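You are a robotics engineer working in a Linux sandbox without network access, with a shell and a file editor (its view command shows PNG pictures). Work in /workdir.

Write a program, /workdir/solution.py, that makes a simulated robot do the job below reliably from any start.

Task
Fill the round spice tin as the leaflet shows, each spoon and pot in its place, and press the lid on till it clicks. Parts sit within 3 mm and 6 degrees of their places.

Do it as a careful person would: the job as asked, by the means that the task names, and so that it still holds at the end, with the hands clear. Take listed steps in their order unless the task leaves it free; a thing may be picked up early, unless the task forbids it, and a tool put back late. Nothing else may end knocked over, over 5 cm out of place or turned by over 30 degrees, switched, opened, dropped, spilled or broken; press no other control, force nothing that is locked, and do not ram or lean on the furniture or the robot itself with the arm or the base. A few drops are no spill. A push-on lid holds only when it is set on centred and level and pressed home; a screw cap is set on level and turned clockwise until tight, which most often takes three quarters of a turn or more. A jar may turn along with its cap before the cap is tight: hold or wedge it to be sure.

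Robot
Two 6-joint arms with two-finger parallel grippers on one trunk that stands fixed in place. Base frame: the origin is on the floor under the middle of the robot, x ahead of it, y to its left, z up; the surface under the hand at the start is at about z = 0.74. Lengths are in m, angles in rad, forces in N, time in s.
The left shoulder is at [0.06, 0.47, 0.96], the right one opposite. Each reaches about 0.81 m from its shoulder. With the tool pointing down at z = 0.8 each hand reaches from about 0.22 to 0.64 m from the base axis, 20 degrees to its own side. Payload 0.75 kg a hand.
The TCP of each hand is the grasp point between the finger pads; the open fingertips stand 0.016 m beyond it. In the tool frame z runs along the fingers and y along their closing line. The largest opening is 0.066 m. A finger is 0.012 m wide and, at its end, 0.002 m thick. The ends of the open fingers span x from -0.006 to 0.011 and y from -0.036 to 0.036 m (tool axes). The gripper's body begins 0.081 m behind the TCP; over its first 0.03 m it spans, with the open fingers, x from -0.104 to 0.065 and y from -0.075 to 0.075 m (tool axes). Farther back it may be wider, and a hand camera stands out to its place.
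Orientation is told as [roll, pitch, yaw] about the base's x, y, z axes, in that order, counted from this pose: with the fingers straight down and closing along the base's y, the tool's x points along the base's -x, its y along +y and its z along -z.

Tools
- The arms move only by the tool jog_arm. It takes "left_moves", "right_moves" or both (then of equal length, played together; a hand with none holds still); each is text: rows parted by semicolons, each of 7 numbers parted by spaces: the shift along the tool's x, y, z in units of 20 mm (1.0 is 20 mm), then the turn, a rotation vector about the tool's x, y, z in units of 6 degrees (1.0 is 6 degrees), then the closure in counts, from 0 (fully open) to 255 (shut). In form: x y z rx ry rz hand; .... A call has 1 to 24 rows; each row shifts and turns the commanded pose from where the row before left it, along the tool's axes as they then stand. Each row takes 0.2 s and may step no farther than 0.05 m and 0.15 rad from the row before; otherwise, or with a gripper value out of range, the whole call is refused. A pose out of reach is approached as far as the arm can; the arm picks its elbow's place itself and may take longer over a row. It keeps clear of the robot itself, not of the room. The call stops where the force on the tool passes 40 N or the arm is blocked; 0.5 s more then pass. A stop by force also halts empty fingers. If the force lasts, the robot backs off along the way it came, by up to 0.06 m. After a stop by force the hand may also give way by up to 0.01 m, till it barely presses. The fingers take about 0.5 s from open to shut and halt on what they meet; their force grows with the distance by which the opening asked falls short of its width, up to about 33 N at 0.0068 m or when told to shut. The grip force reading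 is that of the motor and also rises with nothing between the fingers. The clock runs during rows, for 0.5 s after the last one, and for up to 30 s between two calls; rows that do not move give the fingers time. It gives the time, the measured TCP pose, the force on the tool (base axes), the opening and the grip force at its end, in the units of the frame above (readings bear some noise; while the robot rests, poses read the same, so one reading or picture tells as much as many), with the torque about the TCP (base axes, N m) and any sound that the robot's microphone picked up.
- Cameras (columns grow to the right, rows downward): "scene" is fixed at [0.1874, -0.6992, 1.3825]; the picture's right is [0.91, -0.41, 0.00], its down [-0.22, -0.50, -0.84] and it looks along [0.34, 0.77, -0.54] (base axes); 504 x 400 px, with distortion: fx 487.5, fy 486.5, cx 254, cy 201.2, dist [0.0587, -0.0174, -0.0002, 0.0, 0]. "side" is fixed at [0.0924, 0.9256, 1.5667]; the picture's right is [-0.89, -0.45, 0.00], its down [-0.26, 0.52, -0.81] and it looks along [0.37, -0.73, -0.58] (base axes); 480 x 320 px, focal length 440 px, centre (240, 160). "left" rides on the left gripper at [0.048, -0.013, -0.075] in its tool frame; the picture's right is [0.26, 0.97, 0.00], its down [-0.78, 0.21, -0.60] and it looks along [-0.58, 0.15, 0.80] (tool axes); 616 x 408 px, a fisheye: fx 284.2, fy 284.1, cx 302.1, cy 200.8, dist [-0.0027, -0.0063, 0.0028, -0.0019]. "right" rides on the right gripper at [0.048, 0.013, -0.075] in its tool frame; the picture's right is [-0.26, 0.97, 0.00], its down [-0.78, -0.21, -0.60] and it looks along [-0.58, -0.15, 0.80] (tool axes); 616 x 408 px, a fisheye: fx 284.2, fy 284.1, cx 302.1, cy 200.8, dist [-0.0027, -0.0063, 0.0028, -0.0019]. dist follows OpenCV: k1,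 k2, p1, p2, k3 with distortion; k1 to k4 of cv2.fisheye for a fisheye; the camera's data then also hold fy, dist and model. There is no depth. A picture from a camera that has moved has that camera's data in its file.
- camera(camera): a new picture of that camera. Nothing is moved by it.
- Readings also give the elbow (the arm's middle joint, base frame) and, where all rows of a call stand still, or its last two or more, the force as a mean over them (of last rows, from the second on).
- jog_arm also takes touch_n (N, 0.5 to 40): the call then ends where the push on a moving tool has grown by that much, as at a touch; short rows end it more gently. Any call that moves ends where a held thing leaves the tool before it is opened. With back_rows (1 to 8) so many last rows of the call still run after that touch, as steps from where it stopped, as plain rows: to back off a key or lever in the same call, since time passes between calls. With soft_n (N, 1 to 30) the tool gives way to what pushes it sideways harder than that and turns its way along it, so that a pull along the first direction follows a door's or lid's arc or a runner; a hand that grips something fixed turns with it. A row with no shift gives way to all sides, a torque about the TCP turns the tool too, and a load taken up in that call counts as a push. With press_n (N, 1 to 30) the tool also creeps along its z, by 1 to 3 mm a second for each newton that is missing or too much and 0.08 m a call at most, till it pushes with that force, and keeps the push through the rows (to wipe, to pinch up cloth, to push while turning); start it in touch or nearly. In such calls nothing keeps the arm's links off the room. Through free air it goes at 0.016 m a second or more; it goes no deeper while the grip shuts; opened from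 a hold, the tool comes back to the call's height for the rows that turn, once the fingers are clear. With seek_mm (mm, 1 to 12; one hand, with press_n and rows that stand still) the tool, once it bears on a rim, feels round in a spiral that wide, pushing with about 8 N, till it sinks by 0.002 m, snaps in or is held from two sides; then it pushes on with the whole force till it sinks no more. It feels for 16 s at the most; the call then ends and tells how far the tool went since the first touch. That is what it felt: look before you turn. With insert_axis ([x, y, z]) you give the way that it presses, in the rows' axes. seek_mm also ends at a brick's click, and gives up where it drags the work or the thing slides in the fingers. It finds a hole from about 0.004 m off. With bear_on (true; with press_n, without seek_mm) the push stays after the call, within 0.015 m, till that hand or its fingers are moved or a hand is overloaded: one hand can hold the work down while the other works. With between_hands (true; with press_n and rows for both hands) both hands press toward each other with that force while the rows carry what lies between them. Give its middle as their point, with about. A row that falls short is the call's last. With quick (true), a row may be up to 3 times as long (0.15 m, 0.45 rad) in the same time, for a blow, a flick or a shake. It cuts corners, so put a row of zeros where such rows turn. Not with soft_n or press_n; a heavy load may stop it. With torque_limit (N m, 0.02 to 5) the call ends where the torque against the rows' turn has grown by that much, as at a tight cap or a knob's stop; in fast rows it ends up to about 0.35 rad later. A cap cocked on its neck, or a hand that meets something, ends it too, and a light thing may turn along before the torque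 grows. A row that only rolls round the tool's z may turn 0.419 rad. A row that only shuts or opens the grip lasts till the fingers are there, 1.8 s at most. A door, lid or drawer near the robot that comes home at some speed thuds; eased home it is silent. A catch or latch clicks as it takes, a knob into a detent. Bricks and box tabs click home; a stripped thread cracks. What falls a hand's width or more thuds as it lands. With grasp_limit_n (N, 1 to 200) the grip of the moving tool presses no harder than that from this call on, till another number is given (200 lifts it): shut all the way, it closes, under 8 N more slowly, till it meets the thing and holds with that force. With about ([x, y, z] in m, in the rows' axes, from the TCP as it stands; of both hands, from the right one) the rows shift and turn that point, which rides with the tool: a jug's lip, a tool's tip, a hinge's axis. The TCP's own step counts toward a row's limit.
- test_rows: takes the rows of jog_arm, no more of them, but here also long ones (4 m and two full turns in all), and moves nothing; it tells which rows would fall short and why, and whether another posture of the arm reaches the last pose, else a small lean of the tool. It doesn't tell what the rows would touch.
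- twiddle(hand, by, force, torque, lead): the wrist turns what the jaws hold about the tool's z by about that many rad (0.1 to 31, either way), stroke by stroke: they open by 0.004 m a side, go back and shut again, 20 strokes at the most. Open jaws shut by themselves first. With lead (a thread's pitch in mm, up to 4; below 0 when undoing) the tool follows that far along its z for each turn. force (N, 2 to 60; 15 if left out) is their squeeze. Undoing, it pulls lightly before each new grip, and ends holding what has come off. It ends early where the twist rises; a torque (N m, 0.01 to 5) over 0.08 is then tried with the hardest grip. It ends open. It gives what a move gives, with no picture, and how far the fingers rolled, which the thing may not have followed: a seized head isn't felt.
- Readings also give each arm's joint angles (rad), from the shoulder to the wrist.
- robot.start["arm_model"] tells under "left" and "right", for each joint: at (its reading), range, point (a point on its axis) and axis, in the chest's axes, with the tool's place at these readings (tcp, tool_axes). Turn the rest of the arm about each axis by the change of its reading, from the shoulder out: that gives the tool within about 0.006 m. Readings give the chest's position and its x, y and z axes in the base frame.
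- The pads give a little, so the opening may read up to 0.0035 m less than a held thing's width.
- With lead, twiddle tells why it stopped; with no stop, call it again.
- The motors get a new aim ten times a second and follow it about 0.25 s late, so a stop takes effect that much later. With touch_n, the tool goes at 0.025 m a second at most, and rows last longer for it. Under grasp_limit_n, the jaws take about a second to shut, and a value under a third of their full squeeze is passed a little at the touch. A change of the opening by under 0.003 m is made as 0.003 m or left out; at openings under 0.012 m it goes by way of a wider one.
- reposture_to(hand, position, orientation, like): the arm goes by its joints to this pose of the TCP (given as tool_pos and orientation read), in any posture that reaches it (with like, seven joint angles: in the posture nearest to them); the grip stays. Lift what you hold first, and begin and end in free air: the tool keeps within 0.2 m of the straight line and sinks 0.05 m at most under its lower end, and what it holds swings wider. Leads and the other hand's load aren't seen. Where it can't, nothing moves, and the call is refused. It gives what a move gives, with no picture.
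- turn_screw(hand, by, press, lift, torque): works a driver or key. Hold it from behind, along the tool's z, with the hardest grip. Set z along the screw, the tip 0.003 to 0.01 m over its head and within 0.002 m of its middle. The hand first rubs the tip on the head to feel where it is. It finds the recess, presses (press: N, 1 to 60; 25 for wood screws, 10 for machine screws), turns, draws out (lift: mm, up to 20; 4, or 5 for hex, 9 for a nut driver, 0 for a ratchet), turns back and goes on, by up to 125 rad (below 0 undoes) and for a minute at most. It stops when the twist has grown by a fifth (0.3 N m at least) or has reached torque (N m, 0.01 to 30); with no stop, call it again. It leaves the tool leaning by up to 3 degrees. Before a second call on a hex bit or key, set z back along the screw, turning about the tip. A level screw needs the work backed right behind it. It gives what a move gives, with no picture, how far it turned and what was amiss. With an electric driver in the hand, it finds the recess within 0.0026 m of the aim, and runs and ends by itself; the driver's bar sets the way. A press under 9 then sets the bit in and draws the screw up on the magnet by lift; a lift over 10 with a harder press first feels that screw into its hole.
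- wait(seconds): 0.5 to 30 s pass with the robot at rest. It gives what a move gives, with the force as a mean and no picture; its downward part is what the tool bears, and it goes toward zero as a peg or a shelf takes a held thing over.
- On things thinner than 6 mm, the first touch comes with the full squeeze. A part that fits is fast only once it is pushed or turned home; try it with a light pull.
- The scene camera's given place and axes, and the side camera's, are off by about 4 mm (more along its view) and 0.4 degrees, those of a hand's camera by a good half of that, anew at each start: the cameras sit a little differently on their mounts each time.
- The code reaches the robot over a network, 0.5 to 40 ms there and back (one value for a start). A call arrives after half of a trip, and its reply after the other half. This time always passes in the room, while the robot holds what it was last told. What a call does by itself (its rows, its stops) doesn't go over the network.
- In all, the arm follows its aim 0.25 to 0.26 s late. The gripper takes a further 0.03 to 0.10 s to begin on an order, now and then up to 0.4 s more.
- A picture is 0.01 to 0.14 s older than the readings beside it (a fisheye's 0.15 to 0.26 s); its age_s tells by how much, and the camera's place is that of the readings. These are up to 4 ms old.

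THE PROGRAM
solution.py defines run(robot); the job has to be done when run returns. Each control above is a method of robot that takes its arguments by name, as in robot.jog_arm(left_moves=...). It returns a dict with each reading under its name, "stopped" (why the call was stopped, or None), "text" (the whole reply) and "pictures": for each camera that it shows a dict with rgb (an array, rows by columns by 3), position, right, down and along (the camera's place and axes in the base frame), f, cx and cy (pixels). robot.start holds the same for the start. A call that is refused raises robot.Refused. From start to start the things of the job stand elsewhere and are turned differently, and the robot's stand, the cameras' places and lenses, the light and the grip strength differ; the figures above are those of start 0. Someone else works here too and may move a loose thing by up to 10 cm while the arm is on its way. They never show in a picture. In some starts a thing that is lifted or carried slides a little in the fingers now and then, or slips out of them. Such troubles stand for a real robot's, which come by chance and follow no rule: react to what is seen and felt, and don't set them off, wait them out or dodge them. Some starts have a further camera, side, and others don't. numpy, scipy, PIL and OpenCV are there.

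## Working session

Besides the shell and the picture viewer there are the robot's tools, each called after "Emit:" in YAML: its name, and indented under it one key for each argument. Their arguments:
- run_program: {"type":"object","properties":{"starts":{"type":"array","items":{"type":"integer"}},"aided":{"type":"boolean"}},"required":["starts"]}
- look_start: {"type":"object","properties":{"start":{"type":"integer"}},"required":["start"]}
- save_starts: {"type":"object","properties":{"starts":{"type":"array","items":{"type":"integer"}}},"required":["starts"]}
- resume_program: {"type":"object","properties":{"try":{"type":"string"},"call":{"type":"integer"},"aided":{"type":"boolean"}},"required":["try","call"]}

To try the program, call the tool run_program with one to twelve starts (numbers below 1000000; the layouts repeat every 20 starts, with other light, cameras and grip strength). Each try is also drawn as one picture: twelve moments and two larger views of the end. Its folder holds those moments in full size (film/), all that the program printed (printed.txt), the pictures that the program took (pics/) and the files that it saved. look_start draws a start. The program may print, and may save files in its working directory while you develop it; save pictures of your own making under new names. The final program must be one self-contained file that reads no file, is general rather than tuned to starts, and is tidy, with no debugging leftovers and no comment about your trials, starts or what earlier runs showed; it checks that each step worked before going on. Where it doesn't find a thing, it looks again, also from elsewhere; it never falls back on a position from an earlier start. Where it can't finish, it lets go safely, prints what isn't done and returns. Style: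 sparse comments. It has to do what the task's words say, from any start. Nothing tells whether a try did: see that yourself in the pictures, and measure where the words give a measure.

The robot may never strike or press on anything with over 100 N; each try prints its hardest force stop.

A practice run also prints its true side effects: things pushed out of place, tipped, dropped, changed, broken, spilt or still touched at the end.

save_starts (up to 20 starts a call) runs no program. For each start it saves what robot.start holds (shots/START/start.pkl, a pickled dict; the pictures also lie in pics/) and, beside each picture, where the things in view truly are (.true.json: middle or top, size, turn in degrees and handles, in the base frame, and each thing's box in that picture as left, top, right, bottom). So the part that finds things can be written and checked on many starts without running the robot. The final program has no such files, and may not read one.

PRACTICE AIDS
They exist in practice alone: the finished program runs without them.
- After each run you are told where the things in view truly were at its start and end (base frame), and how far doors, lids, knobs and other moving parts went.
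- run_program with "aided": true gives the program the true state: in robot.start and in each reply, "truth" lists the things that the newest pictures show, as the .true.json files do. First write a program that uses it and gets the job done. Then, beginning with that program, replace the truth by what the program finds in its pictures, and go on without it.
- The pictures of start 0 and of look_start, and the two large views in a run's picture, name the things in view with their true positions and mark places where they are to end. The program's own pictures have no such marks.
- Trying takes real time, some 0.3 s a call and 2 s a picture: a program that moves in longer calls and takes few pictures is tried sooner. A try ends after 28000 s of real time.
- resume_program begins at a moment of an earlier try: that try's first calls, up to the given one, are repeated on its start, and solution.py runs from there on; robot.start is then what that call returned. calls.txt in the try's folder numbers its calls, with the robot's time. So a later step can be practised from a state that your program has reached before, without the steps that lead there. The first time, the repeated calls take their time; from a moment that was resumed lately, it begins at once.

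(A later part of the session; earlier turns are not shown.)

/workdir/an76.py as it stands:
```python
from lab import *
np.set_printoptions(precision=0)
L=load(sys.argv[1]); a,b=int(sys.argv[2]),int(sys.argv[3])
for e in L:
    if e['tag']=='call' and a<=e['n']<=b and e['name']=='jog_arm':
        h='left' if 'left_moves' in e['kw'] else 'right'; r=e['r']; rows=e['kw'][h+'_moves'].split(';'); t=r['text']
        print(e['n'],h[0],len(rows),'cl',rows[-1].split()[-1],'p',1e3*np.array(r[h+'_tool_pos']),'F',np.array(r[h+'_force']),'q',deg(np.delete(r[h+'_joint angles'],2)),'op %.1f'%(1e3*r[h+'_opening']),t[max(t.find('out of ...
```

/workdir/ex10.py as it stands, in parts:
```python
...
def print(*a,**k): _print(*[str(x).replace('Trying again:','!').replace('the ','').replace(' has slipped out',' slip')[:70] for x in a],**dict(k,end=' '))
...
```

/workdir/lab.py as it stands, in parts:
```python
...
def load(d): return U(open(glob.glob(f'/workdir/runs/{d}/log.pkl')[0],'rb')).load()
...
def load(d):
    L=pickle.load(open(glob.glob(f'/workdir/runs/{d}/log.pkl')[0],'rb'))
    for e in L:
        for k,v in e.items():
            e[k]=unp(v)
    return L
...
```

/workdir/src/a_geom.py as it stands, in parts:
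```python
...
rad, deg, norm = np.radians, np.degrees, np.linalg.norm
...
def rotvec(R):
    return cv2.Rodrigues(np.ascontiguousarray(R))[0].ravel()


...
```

```bash
cd /workdir && for s in 59; do echo == $s; awk '/ # 343 SEARCH/{p=1} p' v/t$s.txt | grep  "SEARCH\|PLAN\|gripped\|MSG\|n7" | cut -c1-150 | head -40; done;  for s in 60 58; do echo == $s; awk '/DROP/{p=1} p' v/t$s.txt | grep  "SEARCH\|PLAN\|gripped\|MSG\|n7" | cut -c1-140 | head -62; done
```

```text
== 59
494 # 343 SEARCH spoon 0.85 [ 517.1 -108.5  748.3] yaw -122 lean 76.2 | err [1.  7.5 0.7] yaw -120 tilt 76
496 # 343 PLAN spoon right merit -5.0 tilt -36 az 148 -> 176 tilt 40
503 # 349 fit spoon 0.62/48 n7 [ 519.4 -110.4  748.3] yaw -122 lean 77.5 d [ 3.8  0.7 -0. ] | err [ 3.1  5.6 -0. ] yaw -120 tilt 76
508 # 353 fit spoon 0.85/72 n7 [ 519.2 -110.5  748.2] yaw -121 lean 76.3 d [-1.7  2.5 -0. ] | err [2.8 5.1 0.6] yaw -120 tilt 76
510 # 354 gripped 0.0162
511 # 354 MSG turn 0 merit -1.0 az 172
513 # 355 MSG the right arm was stopped: stopped in row 3 (right hand): the held thing left the tool; the commanded pose is now the measured one
565 # 393 SEARCH spoon 0.80 [ 524.4 -115.6  749.7] yaw -127 lean 83.6 | err [ 3.4  6.4 -1.9] yaw -125 tilt 77
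567 # 393 PLAN spoon right merit -8.4 tilt -28 az 144 -> 165 tilt 56
574 # 399 fit spoon 0.63/54 n7 [ 523.6 -115.2  749.7] yaw -126 lean 81.7 d [2.2 0.4 0.1] | err [ 2.1  6.  -0.8] yaw -125 tilt 77
580 # 404 fit spoon 0.69/59 n7 [ 523.2 -115.1  749.6] yaw -125 lean 76.5 d [-1.9 -2.6 -0.1] | err [1.9 5.2 1.8] yaw -125 tilt 77
584 # 407 gripped 0.0174
585 # 407 MSG turn 330 merit -1.7 az 153
587 # 408 MSG the right arm was stopped: stopped in row 3 (right hand): the held thing left the tool; the commanded pose is now the measured one
641 # 445 SEARCH spoon 0.78 [ 528.7 -119.7  749.6] yaw -124 lean 81.8 | err [ 3.  6. -1.] yaw -126 tilt 77
643 # 445 PLAN spoon right merit -6.1 tilt -38 az 146 -> 173 tilt 44
650 # 451 fit spoon 0.57/47 n7 [ 528.  -121.3  750.1] yaw -127 lean 82.9 d [ 2.3 -1.7  0.5] | err [ 3.2  5.8 -1.1] yaw -126 tilt 77
657 # 457 fit spoon 0.59/51 n7 [ 527.5 -121.5  750.3] yaw -127 lean 80.2 d [-0.5 -0.1  0.2] | err [2.7 5.4 0.6] yaw -126 tilt 77
662 # 461 gripped 0.0171
663 # 461 MSG turn 0 merit -1.1 az 171
758 # 530 MSG the right arm was stopped: stopped in row 8 (right hand): the held thing left the tool; the commanded pose is now the measured one
811 # 569 SEARCH spoon 0.79 [ 388.7 -151.5  766. ] yaw -157 lean 92.7 | err [ 2.7  6.1 -1.5] yaw -157 tilt 92
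813 # 569 PLAN relay right merit -31.9 tilt 32 az 150 -> 10 tilt 24
820 # 575 fit spoon 0.47/29 n7 [ 388.1 -150.7  765.9] yaw -156 lean 94.8 d [-2.1 -1.8 -0.1] | err [ 2.   6.7 -2.7] yaw -157 tilt 92
826 # 580 fit spoon 0.40/33 n7 [ 389.2 -153.5  766.1] yaw -157 lean 91.6 d [-0.4 -0.2  0.2] | err [ 4.2  3.1 -0.8] yaw -157 tilt 92
829 # 582 gripped 0.0
830 # 582 MSG the spoon was not gripped
882 # 620 SEARCH spoon 0.54 [ 420.8 -109.3  756.7] yaw -83 lean 82.9 | err [ 5.2 -0.6  2.5] yaw 89 tilt 91
884 # 620 PLAN relay right merit -28.0 tilt -16 az -20 -> 110 tilt -8
891 # 626 fit spoon 0.43/33 n7 [ 418.9 -109.5  756.8] yaw -91 lean 82.7 d [ 1.1 -0.2  0.1] | err [3.1 3.2 2.8] yaw 89 tilt 91
897 # 631 fit spoon 0.35/28 n7 [ 421.1 -110.   756.7] yaw -92 lean 82.8 d [ 2.2 -0.6 -0.1] | err [5.3 3.2 2.6] yaw 89 tilt 91
898 # 631 MSG the spoon is not where it was
949 # 668 SEARCH spoon 0.52 [ 423.9 -110.5  749.7] yaw -84 lean 74.8 | err [ 9.1 -1.1 -0.2] yaw 89 tilt 91
951 # 668 PLAN relay right merit -32.4 tilt 0 az 170 -> -50 tilt -16
958 # 674 fit spoon 0.31/27 n7 [ 420.8 -108.9  749.4] yaw -90 lean 76.8 d [-3.1  1.6 -0.2] | err [ 5.6  3.5 -1.5] yaw 89 tilt 91
959 # 674 MSG the spoon is not where it was
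== 60
388 # 281 MSG DROP spoon 6
389 # 281 MSG the spoon has slipped out
444 # 319 SEARCH spoon 0.82 [429.  -90.6 769.1] yaw -168 lean 107.7 | err [5.4 7.2 3.7] yaw 16 tilt 108
446 # 319 PLAN relay right merit -29.9 tilt 0 az 90 -> -50 tilt 16
453 # 325 fit spoon 0.50/42 n7 [428.2 -88.9 768.9] yaw -169 lean 110.3 d [-2.3 -0.9 -0.2] | err [5.1 8.5 2.1] yaw 16 tilt 108
460 # 331 fit spoon 0.45/37 n7 [429.5 -93.5 769.3] yaw -167 lean 107.1 d [-0.2 -2.   0.4] | err [5.5 4.3 4.2] yaw 16 tilt 108
463 # 333 gripped 0.0175
475 # 343 PLAN relay right merit -30.1 tilt -8 az -20 -> -20 tilt -8
479 # 346 fit spoon 0.56/48 n7 [275.4   6.9 745.5] yaw 55 lean 86.4 d [-1.3 -6.2  0.5] | err [7.8 4.2 3.5] yaw -125 tilt 88
484 # 350 fit spoon 0.60/52 n7 [275.7   6.7 745.7] yaw 55 lean 85.2 d [ 3.3 -0.3  0.2] | err [8.1 4.1 4.3] yaw -125 tilt 88
486 # 351 gripped 0.0178
495 # 358 PLAN relay right merit -30.2 tilt -8 az -20 -> -30 tilt -8
499 # 361 fit spoon 0.66/56 n7 [274.2  14.2 745.2] yaw 51 lean 88.5 d [-2.3  5.2  0.2] | err [8.2 3.7 2. ] yaw -130 tilt 88
504 # 365 fit spoon 0.67/52 n7 [273.8  14.5 745.4] yaw 51 lean 85.1 d [-1.9  2.9  0.2] | err [7.6 3.8 4. ] yaw -130 tilt 88
507 # 367 gripped 0.0178
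516 # 374 PLAN relay right merit -30.5 tilt -8 az -30 -> -20 tilt -8
520 # 377 fit spoon 0.71/60 n7 [282.6  16.4 745.6] yaw 41 lean 85.0 d [0.4 2.4 0.6] | err [6.9 4.2 4.3] yaw -138 tilt 88
526 # 382 fit spoon 0.79/67 n7 [282.2  16.4 745.4] yaw 41 lean 83.6 d [-0.4 -0.  -0.2] | err [6.5 4.2 4.8] yaw -138 tilt 88
528 # 383 gripped 0.0
529 # 383 MSG the spoon was not gripped
584 # 420 PLAN spoon right merit -4.1 tilt 48 az 156 -> 164 tilt 48
592 # 426 MSG the spoon is not where it was
647 # 464 SEARCH spoon 0.79 [283.5  23.3 742.3] yaw 47 lean 83.3 | err [6.6 3.9 1.9] yaw -135 tilt 88
649 # 464 PLAN relay right merit -34.3 tilt 0 az 110 -> 110 tilt -0
656 # 470 fit spoon 0.57/39 n7 [283.6  22.7 745.5] yaw 46 lean 85.7 d [-2.6 -0.9  0.5] | err [7.  3.3 3.8] yaw -135 tilt 88
662 # 475 fit spoon 0.58/39 n7 [283.6  21.7 745.6] yaw 46 lean 83.6 d [-1.5 -3.5  0.1] | err [6.9 2.4 5. ] yaw -135 tilt 88
664 # 476 gripped 0.0178
674 # 484 PLAN relay right merit -34.4 tilt 16 az 160 -> 160 tilt 16
678 # 487 fit spoon 0.51/44 n7 [283.3  18.1 745.1] yaw 42 lean 86.5 d [0.6 3.8 0.1] | err [7.  4.1 3. ] yaw -136 tilt 88
683 # 491 fit spoon 0.65/52 n7 [285.9  15.1 745. ] yaw 44 lean 83.0 d [ 1.  -5.7 -0.1] | err [10.3  2.   4.8] yaw -136 tilt 88
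686 # 493 gripped 0.0
687 # 493 MSG the spoon was not gripped
752 # 531 PLAN spoon right merit -3.6 tilt 4 az 107 -> 95 tilt 4
760 # 537 MSG the spoon is not where it was
815 # 574 PLAN spoon right merit -4.0 tilt -0 az -0 -> 94 tilt -0
823 # 580 MSG the spoon is not where it was
883 # 616 PLAN spoon left merit -3.9 tilt 36 az -90 -> -90 tilt 36
888 # 619 MSG the spoon is not where it was
947 # 657 PLAN spoon right merit -6.8 tilt 0 az 85 -> 4 tilt 0
955 # 663 MSG the spoon is not where it was
1012 # 700 SEARCH spoon 0.83 [284.   24.1 747.7] yaw -134 lean 98.1 | err [ 7.8  4.6 -0.7] yaw -135 tilt 88
1014 # 700 PLAN relay right merit -37.4 tilt 0 az 100 -> -10 tilt -0
1021 # 706 fit spoon 0.69/40 n7 [283.5  23.4 744.9] yaw -135 lean 89.0 d [-1.6 -3.7 -0.1] | err [7.6 3.6 1.5] yaw -135 tilt 88
1026 # 710 fit spoon 0.84/49 n7 [284.7  23.1 744.8] yaw -136 lean 88.0 d [-1.9 -0.2 -0.2] | err [8.2 2.8 1.8] yaw -135 tilt 88
1029 # 712 gripped 0.0182
1039 # 720 PLAN spoon left merit -11.4 tilt -34 az -156 -> -111 tilt 56
1046 # 726 fit spoon 0.69/59 n7 [378.2   5.8 744. ] yaw 115 lean 98.0 d [ 5.3 -1.8 -1. ] | err [ 8.3  1.  -4.3] yaw 114 tilt 88
1048 # 727 MSG the left arm was stopped: out of reach
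1107 # 766 SEARCH spoon 0.89 [377.    8.1 743.1] yaw -66 lean 83.2 | err [6.8 3.7 2.8] yaw 114 tilt 88
1109 # 766 PLAN spoon left merit -14.9 tilt -34 az -156 -> -111 tilt 56
1112 # 768 MSG the left arm was stopped: out of reach
1168 # 807 SEARCH spoon 0.87 [377.1   8.7 742. ] yaw -66 lean 84.8 | err [7.1 3.6 0.9] yaw 114 tilt 88
1170 # 807 PLAN spoon left merit -18.8 tilt -34 az -155 -> -111 tilt 56
1173 # 809 MSG the left arm was stopped: out of reach
1235 # 848 SEARCH spoon 0.87 [377.1   8.2 741. ] yaw -67 lean 81.1 | err [7.  4.  1.8] yaw 114 tilt 88
1237 # 848 PLAN spoon left merit -22.9 tilt -34 az -157 -> -111 tilt 56
1240 # 850 MSG the left arm was stopped: out of reach
== 58
451 # 310 MSG DROP spoon 8
452 # 310 MSG the spoon has slipped out
504 # 348 SEARCH spoon 0.85 [ 359.2 -163.4  744.8] yaw -158 lean 70.9 | err [ 2.3 -2.8 -0.1] yaw 19 tilt 74
506 # 348 PLAN spoon right merit -5.8 tilt -15 az 112 -> 170 tilt 56
513 # 354 fit spoon 0.69/59 n7 [ 358.4 -162.7  744.9] yaw -159 lean 69.8 d [-3.8  0.7  0.1] | err [ 1.9 -2.2  0.6] yaw 19 tilt 74
520 # 360 fit spoon 0.65/56 n7 [ 357.7 -162.   745.6] yaw -158 lean 67.7 d [ 0.8 -1.9  0.7] | err [ 1.  -2.   2.3] yaw 19 tilt 74
523 # 362 gripped 0.0069
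524 # 362 MSG turn 270 merit -2.2 az 165
577 # 400 PLAN square 50 right merit -14.0 tilt 0 az 117 -> 117 tilt 0
598 # 414 gripped 0.0071
599 # 414 MSG miss [ 1.4 -0.7]
621 # 429 PLAN square 50 right merit -13.9 tilt 0 az 80 -> 80 tilt 0
642 # 443 gripped 0.0076
643 # 443 MSG miss [-1.2  0.5]
664 # 457 PLAN square 50 right merit -13.9 tilt 0 az 80 -> 80 tilt 0
685 # 471 gripped 0.0071
686 # 471 MSG miss [-2.2 -3.1]
708 # 486 PLAN square 50 right merit -13.9 tilt 0 az 81 -> 81 tilt 0
725 # 496 gripped 0.0071
726 # 496 MSG miss [-3.2 -3.6]
752 # 515 PLAN square 50 right merit -14.0 tilt 0 az 82 -> 82 tilt 0
770 # 528 gripped 0.0076
771 # 528 MSG miss [-1.2 -4.1]
796 # 546 PLAN salt pot left merit -1.4 tilt 40 az 70 -> -68 tilt 40
811 # 558 gripped 0.049
812 # 558 MSG turn 310 merit -0.4 az -77
845 # 586 MSG the left arm did not come to its place
880 # 600 MSG the tin was not found
914 # 613 MSG the tin was not found
975 # 659 PLAN salt pot right merit -1.2 tilt 36 az 70 -> -58 tilt 36
993 # 674 gripped 0.049
994 # 674 MSG turn 170 merit -0.5 az 143
1026 # 694 PLAN cardamom pot right merit -1.1 tilt 36 az 140 -> 12 tilt 36
1039 # 704 gripped 0.049
1040 # 704 MSG turn 10 merit -1.5 az 53
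1076 # 728 PLAN turmeric pot right merit -2.8 tilt 36 az 100 -> -58 tilt 36
1098 # 747 gripped 0.049
1099 # 747 MSG turn 310 merit -1.6 az -46
1131 # 767 PLAN chilli pot right merit -4.9 tilt 28 az 50 -> -55 tilt 28
1132 # 767 PLAN relay left merit -4.2 tilt 24 az -40 -> -140 tilt 24
1159 # 791 gripped 0.0488
1170 # 800 PLAN chilli pot right merit -2.7 tilt 0 az 164 -> 55 tilt 0
1189 # 816 gripped 0.0488
1190 # 816 MSG turn 310 merit -1.8 az 54
1221 # 835 PLAN coriander pot left merit -5.0 tilt 36 az 40 -> -66 tilt 36
1222 # 835 PLAN relay left merit -4.3 tilt -24 az -140 -> 40 tilt -24
1240 # 850 gripped 0.049
1251 # 859 PLAN coriander pot right merit -2.9 tilt 4 az 164 -> -16 tilt 4
1273 # 878 gripped 0.049
1274 # 878 MSG turn 260 merit -2.4 az 161
1307 # 899 PLAN pepper pot left merit -2.4 tilt 24 az -70 -> -87 tilt 24
1335 # 924 gripped 0.0488
1336 # 924 MSG turn 90 merit -1.9 az -77
1381 # 957 PLAN cumin pot left merit -1.7 tilt 40 az 40 -> -97 tilt 40
1398 # 971 gripped 0.0488
1399 # 971 MSG turn 320 merit -0.7 az -98
1600 # 1090 PLAN lid right merit -2.2 tilt 44 az 10 -> -48 tilt 44
1615 # 1102 gripped 0.0269
1616 # 1102 MSG turn 30 merit -0.2 az -59
```

```bash
cd /workdir && grep -n "SITS\|MSG miss\|gripped\|PLAN" v/t58.txt | sed -n '1,70p' | cut -d: -f2- | awk '$3<550' | cut -c1-110 | tail -32; awk '$3>=558 && $3<=660' v/t58.txt | grep -v "fit lid" | cut -c1-150 | head -50; head -5 v/t60.txt
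```

```text
506 # 348 PLAN spoon right merit -5.8 tilt -15 az 112 -> 170 tilt 56
523 # 362 gripped 0.0069
575 # 400 SITS spoon [-0.   0.8  1. ] [-0.9 -0.1 85.1]
577 # 400 PLAN square 50 right merit -14.0 tilt 0 az 117 -> 117 tilt 0
583 # 403 SITS spoon [-0.1  0.8 -0. ] [-0.7  1.1 86.4]
592 # 409 SITS spoon [-0.1  1.  -0.4] [-0.5  0.3 85. ]
598 # 414 gripped 0.0071
599 # 414 MSG miss [ 1.4 -0.7]
619 # 429 SITS spoon [ 0.3 -0.3  1.1] [ 0.5  0.6 34.2]
621 # 429 PLAN square 50 right merit -13.9 tilt 0 az 80 -> 80 tilt 0
627 # 432 SITS spoon [0.4 0.1 0.1] [-0.   1.2 39.5]
634 # 436 SITS spoon [ 0.3 -0.1  0.1] [ 0.4  0.5 37.6]
642 # 443 gripped 0.0076
643 # 443 MSG miss [-1.2  0.5]
662 # 457 SITS spoon [0.9 1.8 1.2] [-3.4  2.7  0.8]
664 # 457 PLAN square 50 right merit -13.9 tilt 0 az 80 -> 80 tilt 0
670 # 460 SITS spoon [1.2 1.7 0.2] [-3.3  2.1 -6.9]
678 # 465 SITS spoon [0.9 2.1 0.3] [-3.   3.2  0.5]
685 # 471 gripped 0.0071
686 # 471 MSG miss [-2.2 -3.1]
706 # 486 SITS spoon [1.7 1.9 1.2] [-3.2  2.3 -0.6]
708 # 486 PLAN square 50 right merit -13.9 tilt 0 az 81 -> 81 tilt 0
714 # 489 SITS spoon [1.5 2.1 0.2] [-3.8  3.2 -0.3]
721 # 493 SITS spoon [1.7 2.1 0.2] [-3.5  3.3  0.2]
725 # 496 gripped 0.0071
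726 # 496 MSG miss [-3.2 -3.6]
750 # 515 SITS spoon [1.4 2.1 1.3] [-3.7  2.8 -2.4]
752 # 515 PLAN square 50 right merit -14.0 tilt 0 az 82 -> 82 tilt 0
770 # 528 gripped 0.0076
771 # 528 MSG miss [-1.2 -4.1]
794 # 546 SITS spoon [-0.3 -0.4  1.5] [0.5 0.  0.5]
796 # 546 PLAN salt pot left merit -1.4 tilt 40 az 70 -> -68 tilt 40
811 # 558 gripped 0.049
812 # 558 MSG turn 310 merit -0.4 az -77
819 # 563 fit salt pot 0.64/73 n45 [396.6 -92.3 821.7] yaw -148 lean 3.5 d [-0.4  3.1 -0.8] | err [ 1.9 -1.9 -1.4] yaw -79 tilt 3
825 # 567 fit salt pot 0.65/74 n45 [ 408.9 -128.1  781.1] yaw -147 lean 0.5 d [-0.7  2.2 -0.3] | err [ 1.6 -2.  -1.9] yaw -79 tilt 1
845 # 586 MSG the left arm did not come to its place
852 # 591 tin 0.08/8 [481.4 113.4 739.7] yaw -71 lean 0.2 | err [ 79.4 234.4  -0.3] yaw -98 tilt 0
853 # 591 tin 0.15/24 [588.6  15.1 739.2] yaw -88 lean 0.4 | err [186.5 136.2  -0.8] yaw -98 tilt 0
854 # 591 tin 0.13/24 [484.4  18.5 740.6] yaw -95 lean 0.1 | err [ 82.4 139.5   0.6] yaw -98 tilt 0
855 # 591 tin 0.11/17 [594.  83. 741.] yaw -89 lean 0.3 | err [192.1 204.    1. ] yaw -98 tilt 0
861 # 594 tin 0.40/37 [ 343.7 -147.6  739.3] yaw -98 lean 0.2 | err [-58.2 -26.7  -0.7] yaw -98 tilt 0
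862 # 594 tin 0.13/22 [584.7  12.3 738.5] yaw -89 lean 0.3 | err [182.6 133.3  -1.5] yaw -98 tilt 0
863 # 594 tin 0.41/46 [ 394.8 -186.7  740. ] yaw -98 lean 0.1 | err [ -7.2 -65.7   0. ] yaw -98 tilt 0
868 # 597 tin 0.10/12 [482.6   9.5 740.8] yaw -98 lean 0.1 | err [ 80.6 130.4   0.8] yaw -98 tilt 0
869 # 597 tin 0.19/32 [499.6  76.5 740.8] yaw -105 lean 0.3 | err [ 97.6 197.4   0.8] yaw -98 tilt 0
870 # 597 tin 0.10/18 [452.8 115.2 741.5] yaw -99 lean 0.2 | err [ 50.8 236.1   1.5] yaw -98 tilt 0
871 # 597 tin 0.07/14 [488.  100.2 740.5] yaw -72 lean 0.1 | err [ 86.  221.2   0.5] yaw -98 tilt 0
876 # 600 tin 0.16/19 [490.1  23.4 739.6] yaw -98 lean 0.3 | err [ 88.  144.4  -0.4] yaw -98 tilt 0
877 # 600 tin 0.21/18 [505.4  91.4 740.9] yaw -103 lean 0.3 | err [103.2 212.4   0.9] yaw -98 tilt 0
879 # 600 tin 0.10/13 [597.2  21.5 738.8] yaw -92 lean 0.0 | err [195.2 142.5  -1.2] yaw -98 tilt 0
880 # 600 MSG the tin was not found
886 # 604 tin 0.13/21 [591.7  15.9 741.3] yaw -89 lean 0.2 | err [189.6 136.9   1.3] yaw -98 tilt 0
887 # 604 tin 0.12/14 [491.  110.2 743.4] yaw -71 lean 0.4 | err [ 88.9 231.3   3.4] yaw -98 tilt 0
888 # 604 tin 0.11/22 [484.1  18.6 740.8] yaw -95 lean 0.1 | err [ 82.1 139.6   0.8] yaw -98 tilt 0
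889 # 604 tin 0.14/21 [594.4  79.2 739.6] yaw -86 lean 0.2 | err [192.5 200.2  -0.4] yaw -98 tilt 0
895 # 607 tin 0.43/40 [ 343.9 -148.   739.1] yaw -98 lean 0.3 | err [-58.1 -27.1  -0.9] yaw -98 tilt 0
896 # 607 tin 0.42/48 [ 395.1 -187.1  739.9] yaw -98 lean 0.0 | err [ -6.9 -66.1  -0.1] yaw -98 tilt 0
897 # 607 tin 0.18/32 [589.9  14.9 739.9] yaw -85 lean 0.0 | err [187.9 135.9  -0.1] yaw -98 tilt 0
902 # 610 tin 0.20/36 [500.7  74.8 741.7] yaw -104 lean 0.3 | err [ 98.6 195.8   1.7] yaw -98 tilt 0
903 # 610 tin 0.18/23 [482.2  14.3 740.3] yaw -97 lean 0.2 | err [ 80.3 135.3   0.3] yaw -98 tilt 0
904 # 610 tin 0.08/14 [453.2 113.8 739.7] yaw -100 lean 0.0 | err [ 51.2 234.8  -0.3] yaw -98 tilt 0
905 # 610 tin 0.09/18 [487.7  99.5 740.6] yaw -71 lean 0.1 | err [ 85.7 220.5   0.6] yaw -98 tilt 0
910 # 613 tin 0.14/16 [491.6  24.3 739.5] yaw -95 lean 0.1 | err [ 89.7 145.2  -0.5] yaw -98 tilt 0
911 # 613 tin 0.16/14 [507.1  93.1 740.7] yaw -104 lean 0.1 | err [105.1 214.2   0.7] yaw -98 tilt 0
912 # 613 tin 0.18/27 [534.4  -8.1 740.2] yaw -107 lean 0.1 | err [132.4 112.8   0.2] yaw -98 tilt 0
913 # 613 tin 0.12/16 [594.6  19.  737.7] yaw -92 lean 0.2 | err [192.5 140.   -2.3] yaw -98 tilt 0
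914 # 613 MSG the tin was not found
931 # 627 tin 0.41/66 [412.4 -60.3 739.8] yaw -97 lean 0.3 | err [10.5 60.7 -0.2] yaw -98 tilt 0
932 # 627 tin 0.39/81 [463.7 -99.6 739.8] yaw -97 lean 0.1 | err [61.7 21.3 -0.2] yaw -98 tilt 0
933 # 627 tin 0.35/71 [352.9 -84.8 739.7] yaw -98 lean 0.1 | err [-49.1  36.2  -0.3] yaw -98 tilt 0
975 # 659 PLAN salt pot right merit -1.2 tilt 36 az 70 -> -58 tilt 36
77 # 60 MSG the left hand had too few views of the tin
167 # 131 MSG tin again [-0.1  0.2 -0. ]
168 # 131 calib [ 429.  -111.8  740. ] yaw -85 lean 0.0 [0.3 0.3 0.6 0.4 0.4 0.3]
202 # 163 fit spoon 0.67/37 n16 [652.1 125.2 747.9] yaw -82 lean 2.9 d [-0.7 -0.8 -0.1] | err [ 2.5  5.7 -0.1] yaw -86 tilt 0
203 # 163 fit spoon 0.71/41 n16 [655.  126.9 747.9] yaw -90 lean 0.5 d [-0.2 -0.3 -0.1] | err [ 4.7  6.  -0.1] yaw -86 tilt 0
```

```bash
cd /workdir && python3 an76.py 032_start58 559 600 | cut -c1-120; python3 an76.py 032_start58 471 480 | cut -c1-120
```

```text
559 l 7 cl 255 p [395. 126. 818.] F [  7. -10.  -5.] q [ 58.  53.  62. -30.  92. 136.] op 49.0 
560 l 24 cl 255 p [400. -33. 879.] F [-5.  6.  0.] q [ 61.  35.  83. -33.  29.  51.] op 49.0 
561 l 18 cl 255 p [394. -94. 878.] F [-7. 10. -0.] q [ 56.  45.  65.  21.  35. -34.] op 49.0 
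564 l 7 cl 255 p [ 404. -124.  879.] F [-7. 11.  1.] q [ 56.  50.  56.  21.  35. -32.] op 49.0 
565 l 6 cl 255 p [ 405. -126.  838.] F [-3.  4.  2.] q [ 57.  54.  56.  23.  31. -35.] op 49.0 
568 l 2 cl 255 p [ 403. -122.  829.] F [-0.  1.  2.] q [ 57.  54.  58.  24.  30. -36.] op 49.0 
569 l 2 cl 255 p [ 402. -122.  827.] F [-1.  2.  1.] q [ 57.  54.  58.  24.  30. -37.] op 49.0 
570 l 2 cl 255 p [ 402. -122.  826.] F [-4.  4.  1.] q [ 57.  54.  58.  24.  30. -37.] op 49.0 
571 l 2 cl 255 p [ 402. -122.  826.] F [-3.  5.  2.] q [ 57.  54.  58.  24.  30. -37.] op 49.0 
572 l 2 cl 255 p [ 402. -122.  826.] F [-4.  4.  2.] q [ 57.  54.  58.  24.  30. -37.] op 49.0 
573 l 2 cl 255 p [ 402. -122.  826.] F [-3.  4.  1.] q [ 57.  54.  58.  24.  30. -37.] op 49.0 
574 l 6 cl 255 p [ 403. -122.  820.] F [-3.  4.  2.] q [ 57.  55.  58.  24.  29. -37.] op 49.0 
575 l 2 cl 255 p [ 403. -123.  819.] F [ 2. -3.  2.] q [ 58.  55.  58.  17.  28. -31.] op 49.0 
576 l 2 cl 255 p [ 400. -123.  817.] F [-3.  4.  0.] q [ 58.  55.  58.  18.  28. -30.] op 49.0 
577 l 2 cl 255 p [ 401. -123.  817.] F [-0.  3.  1.] q [ 58.  55.  58.  18.  28. -30.] op 49.0 
578 l 2 cl 255 p [ 401. -123.  817.] F [-1.  2.  1.] q [ 58.  55.  58.  18.  28. -30.] op 49.0 
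579 l 2 cl 255 p [ 401. -123.  816.] F [-7. 10.  1.] q [ 58.  55.  58.  18.  28. -30.] op 49.0 
580 l 2 cl 255 p [ 401. -123.  816.] F [-4.  9.  1.] q [ 58.  55.  58.  18.  28. -30.] op 49.0 
581 l 2 cl 255 p [ 401. -123.  816.] F [-6.  9.  1.] q [ 58.  55.  58.  18.  28. -30.] op 49.0 
582 l 2 cl 255 p [ 401. -123.  816.] F [-4.  8.  1.] q [ 58.  55.  58.  18.  28. -30.] op 49.0 
583 l 2 cl 255 p [ 401. -123.  816.] F [-5.  8.  0.] q [ 58.  55.  58.  18.  28. -30.] op 49.0 
584 l 2 cl 255 p [ 401. -123.  816.] F [-4.  7.  2.] q [ 58.  55.  58.  18.  28. -30.] op 49.0 
585 l 2 cl 255 p [ 402. -123.  816.] F [-0.  2.  0.] q [ 58.  55.  58.  17.  28. -30.] op 49.0 
586 l 2 cl 255 p [ 402. -123.  816.] F [-2.  3.  0.] q [ 58.  55.  58.  17.  28. -30.] op 49.0 
588 l 10 cl 255 p [ 402. -122.  857.] F [ 4. -6. -5.] q [ 58.  51.  58.  14.  31. -28.] op 49.0 
589 l 11 cl 255 p [352. -40. 938.] F [  7. -11.  -2.] q [61. 38. 58. -1. 68.  2.] op 49.0 
592 l 7 cl 255 p [405. -34. 932.] F [ 0. -2.  3.] q [56. 40. 57.  0. 61.  1.] op 49.0 
595 l 8 cl 255 p [334. -12. 951.] F [  6. -10.  -1.] q [61. 38. 55. -0. 81.  2.] op 49.0 
598 l 8 cl 255 p [318. -84. 928.] F [ 2. -1.  2.] q [65. 40. 56. -1. 62.  2.] op 49.0 
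471 r 12 cl 255 p [ 332. -101.  815.] F [ 6.  6. -0.] q [ 51.  34.  89.   7.  60. -26.] op 7.1 
472 r 2 cl 255 p [ 330. -103.  816.] F [2. 3. 0.] q [ 51.  34.  89.   7.  61. -26.] op 7.1 
473 r 2 cl 255 p [ 330. -103.  816.] F [1. 4. 0.] q [ 51.  34.  89.   7.  61. -26.] op 7.1 
474 r 4 cl 151 p [ 330. -104.  816.] F [-1. -0. -3.] q [ 51.  34.  89.   7.  61. -26.] op 27.1 
475 r 7 cl 151 p [ 329. -105.  849.] F [ 4.  4. -4.] q [ 51.  30.  89.   7.  64. -26.] op 27.1 
476 r 24 cl 151 p [ 308. -110.  883.] F [2. 0. 3.] q [57. 21. 97. -3. 60. 71.] op 27.1 
477 r 1 cl 151 p [ 308. -110.  882.] F [0. 2. 2.] q [57. 21. 97. -3. 60. 71.] op 27.1 
480 r 24 cl 151 p [ 338. -124.  956.] F [2. 2. 3.] q [ 44.  17.  90.  17.  72. -69.] op 27.1 
```

```bash
cd /workdir && cat > an83.py <<'E'
from lv import *
L=load(sys.argv[1]); C=[(i,e) for i,e in enumerate(L) if e['tag']=='cal']
for i,e in C: print(i,e['h'][0],e['share'] and '%.2f'%e['share'],end=' | ')
print(); np.set_printoptions(precision=1)
for i,e in C[::6]: print(i,e['h'],1e3*e['v'].mount[:3,3],deg(rotvec(e['v'].mount[:3,:3])))
E
python3 an83.py 032_start60; python3 lv.py 032_start58 p 851 860 867 875
```

```text
46 r 0.78 | 47 r 0.78 | 48 r 0.79 | 49 r 0.74 | 50 r 0.75 | 51 r 0.82 | 52 r 0.84 | 53 r 0.78 | 54 r 0.80 | 55 r 0.82 | 56 r 0.75 | 57 r 0.73 | 73 l 0.77 | 74 l 0.81 | 75 l 0.81 | 76 l None | 122 r 0.76 | 123 r 0.73 | 124 r 0.82 | 125 r 0.73 | 126 r 0.69 | 127 r 0.83 | 128 r 0.85 | 129 r 0.80 | 130 r 0.80 | 131 r 0.82 | 132 r 0.75 | 133 r 0.76 | 155 l 0.80 | 156 l 0.78 | 157 l 0.78 | 158 l 0.84 | 159 l 0.84 | 160 l None | 
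46 right [ 49.3  12.9 -72.3] [-25.6 -33.4 101. ]
52 right [ 49.3  12.9 -72.3] [-25.6 -33.4 101. ]
73 left [ 45.8 -10.7 -76.6] [-31.  -24.   72.3]
124 right [ 49.3  13.  -72.3] [-25.6 -33.4 101.1]
130 right [ 49.3  13.  -72.3] [-25.6 -33.4 101.1]
157 left [ 45.8 -10.7 -76.4] [-31.  -24.   72.3]
```

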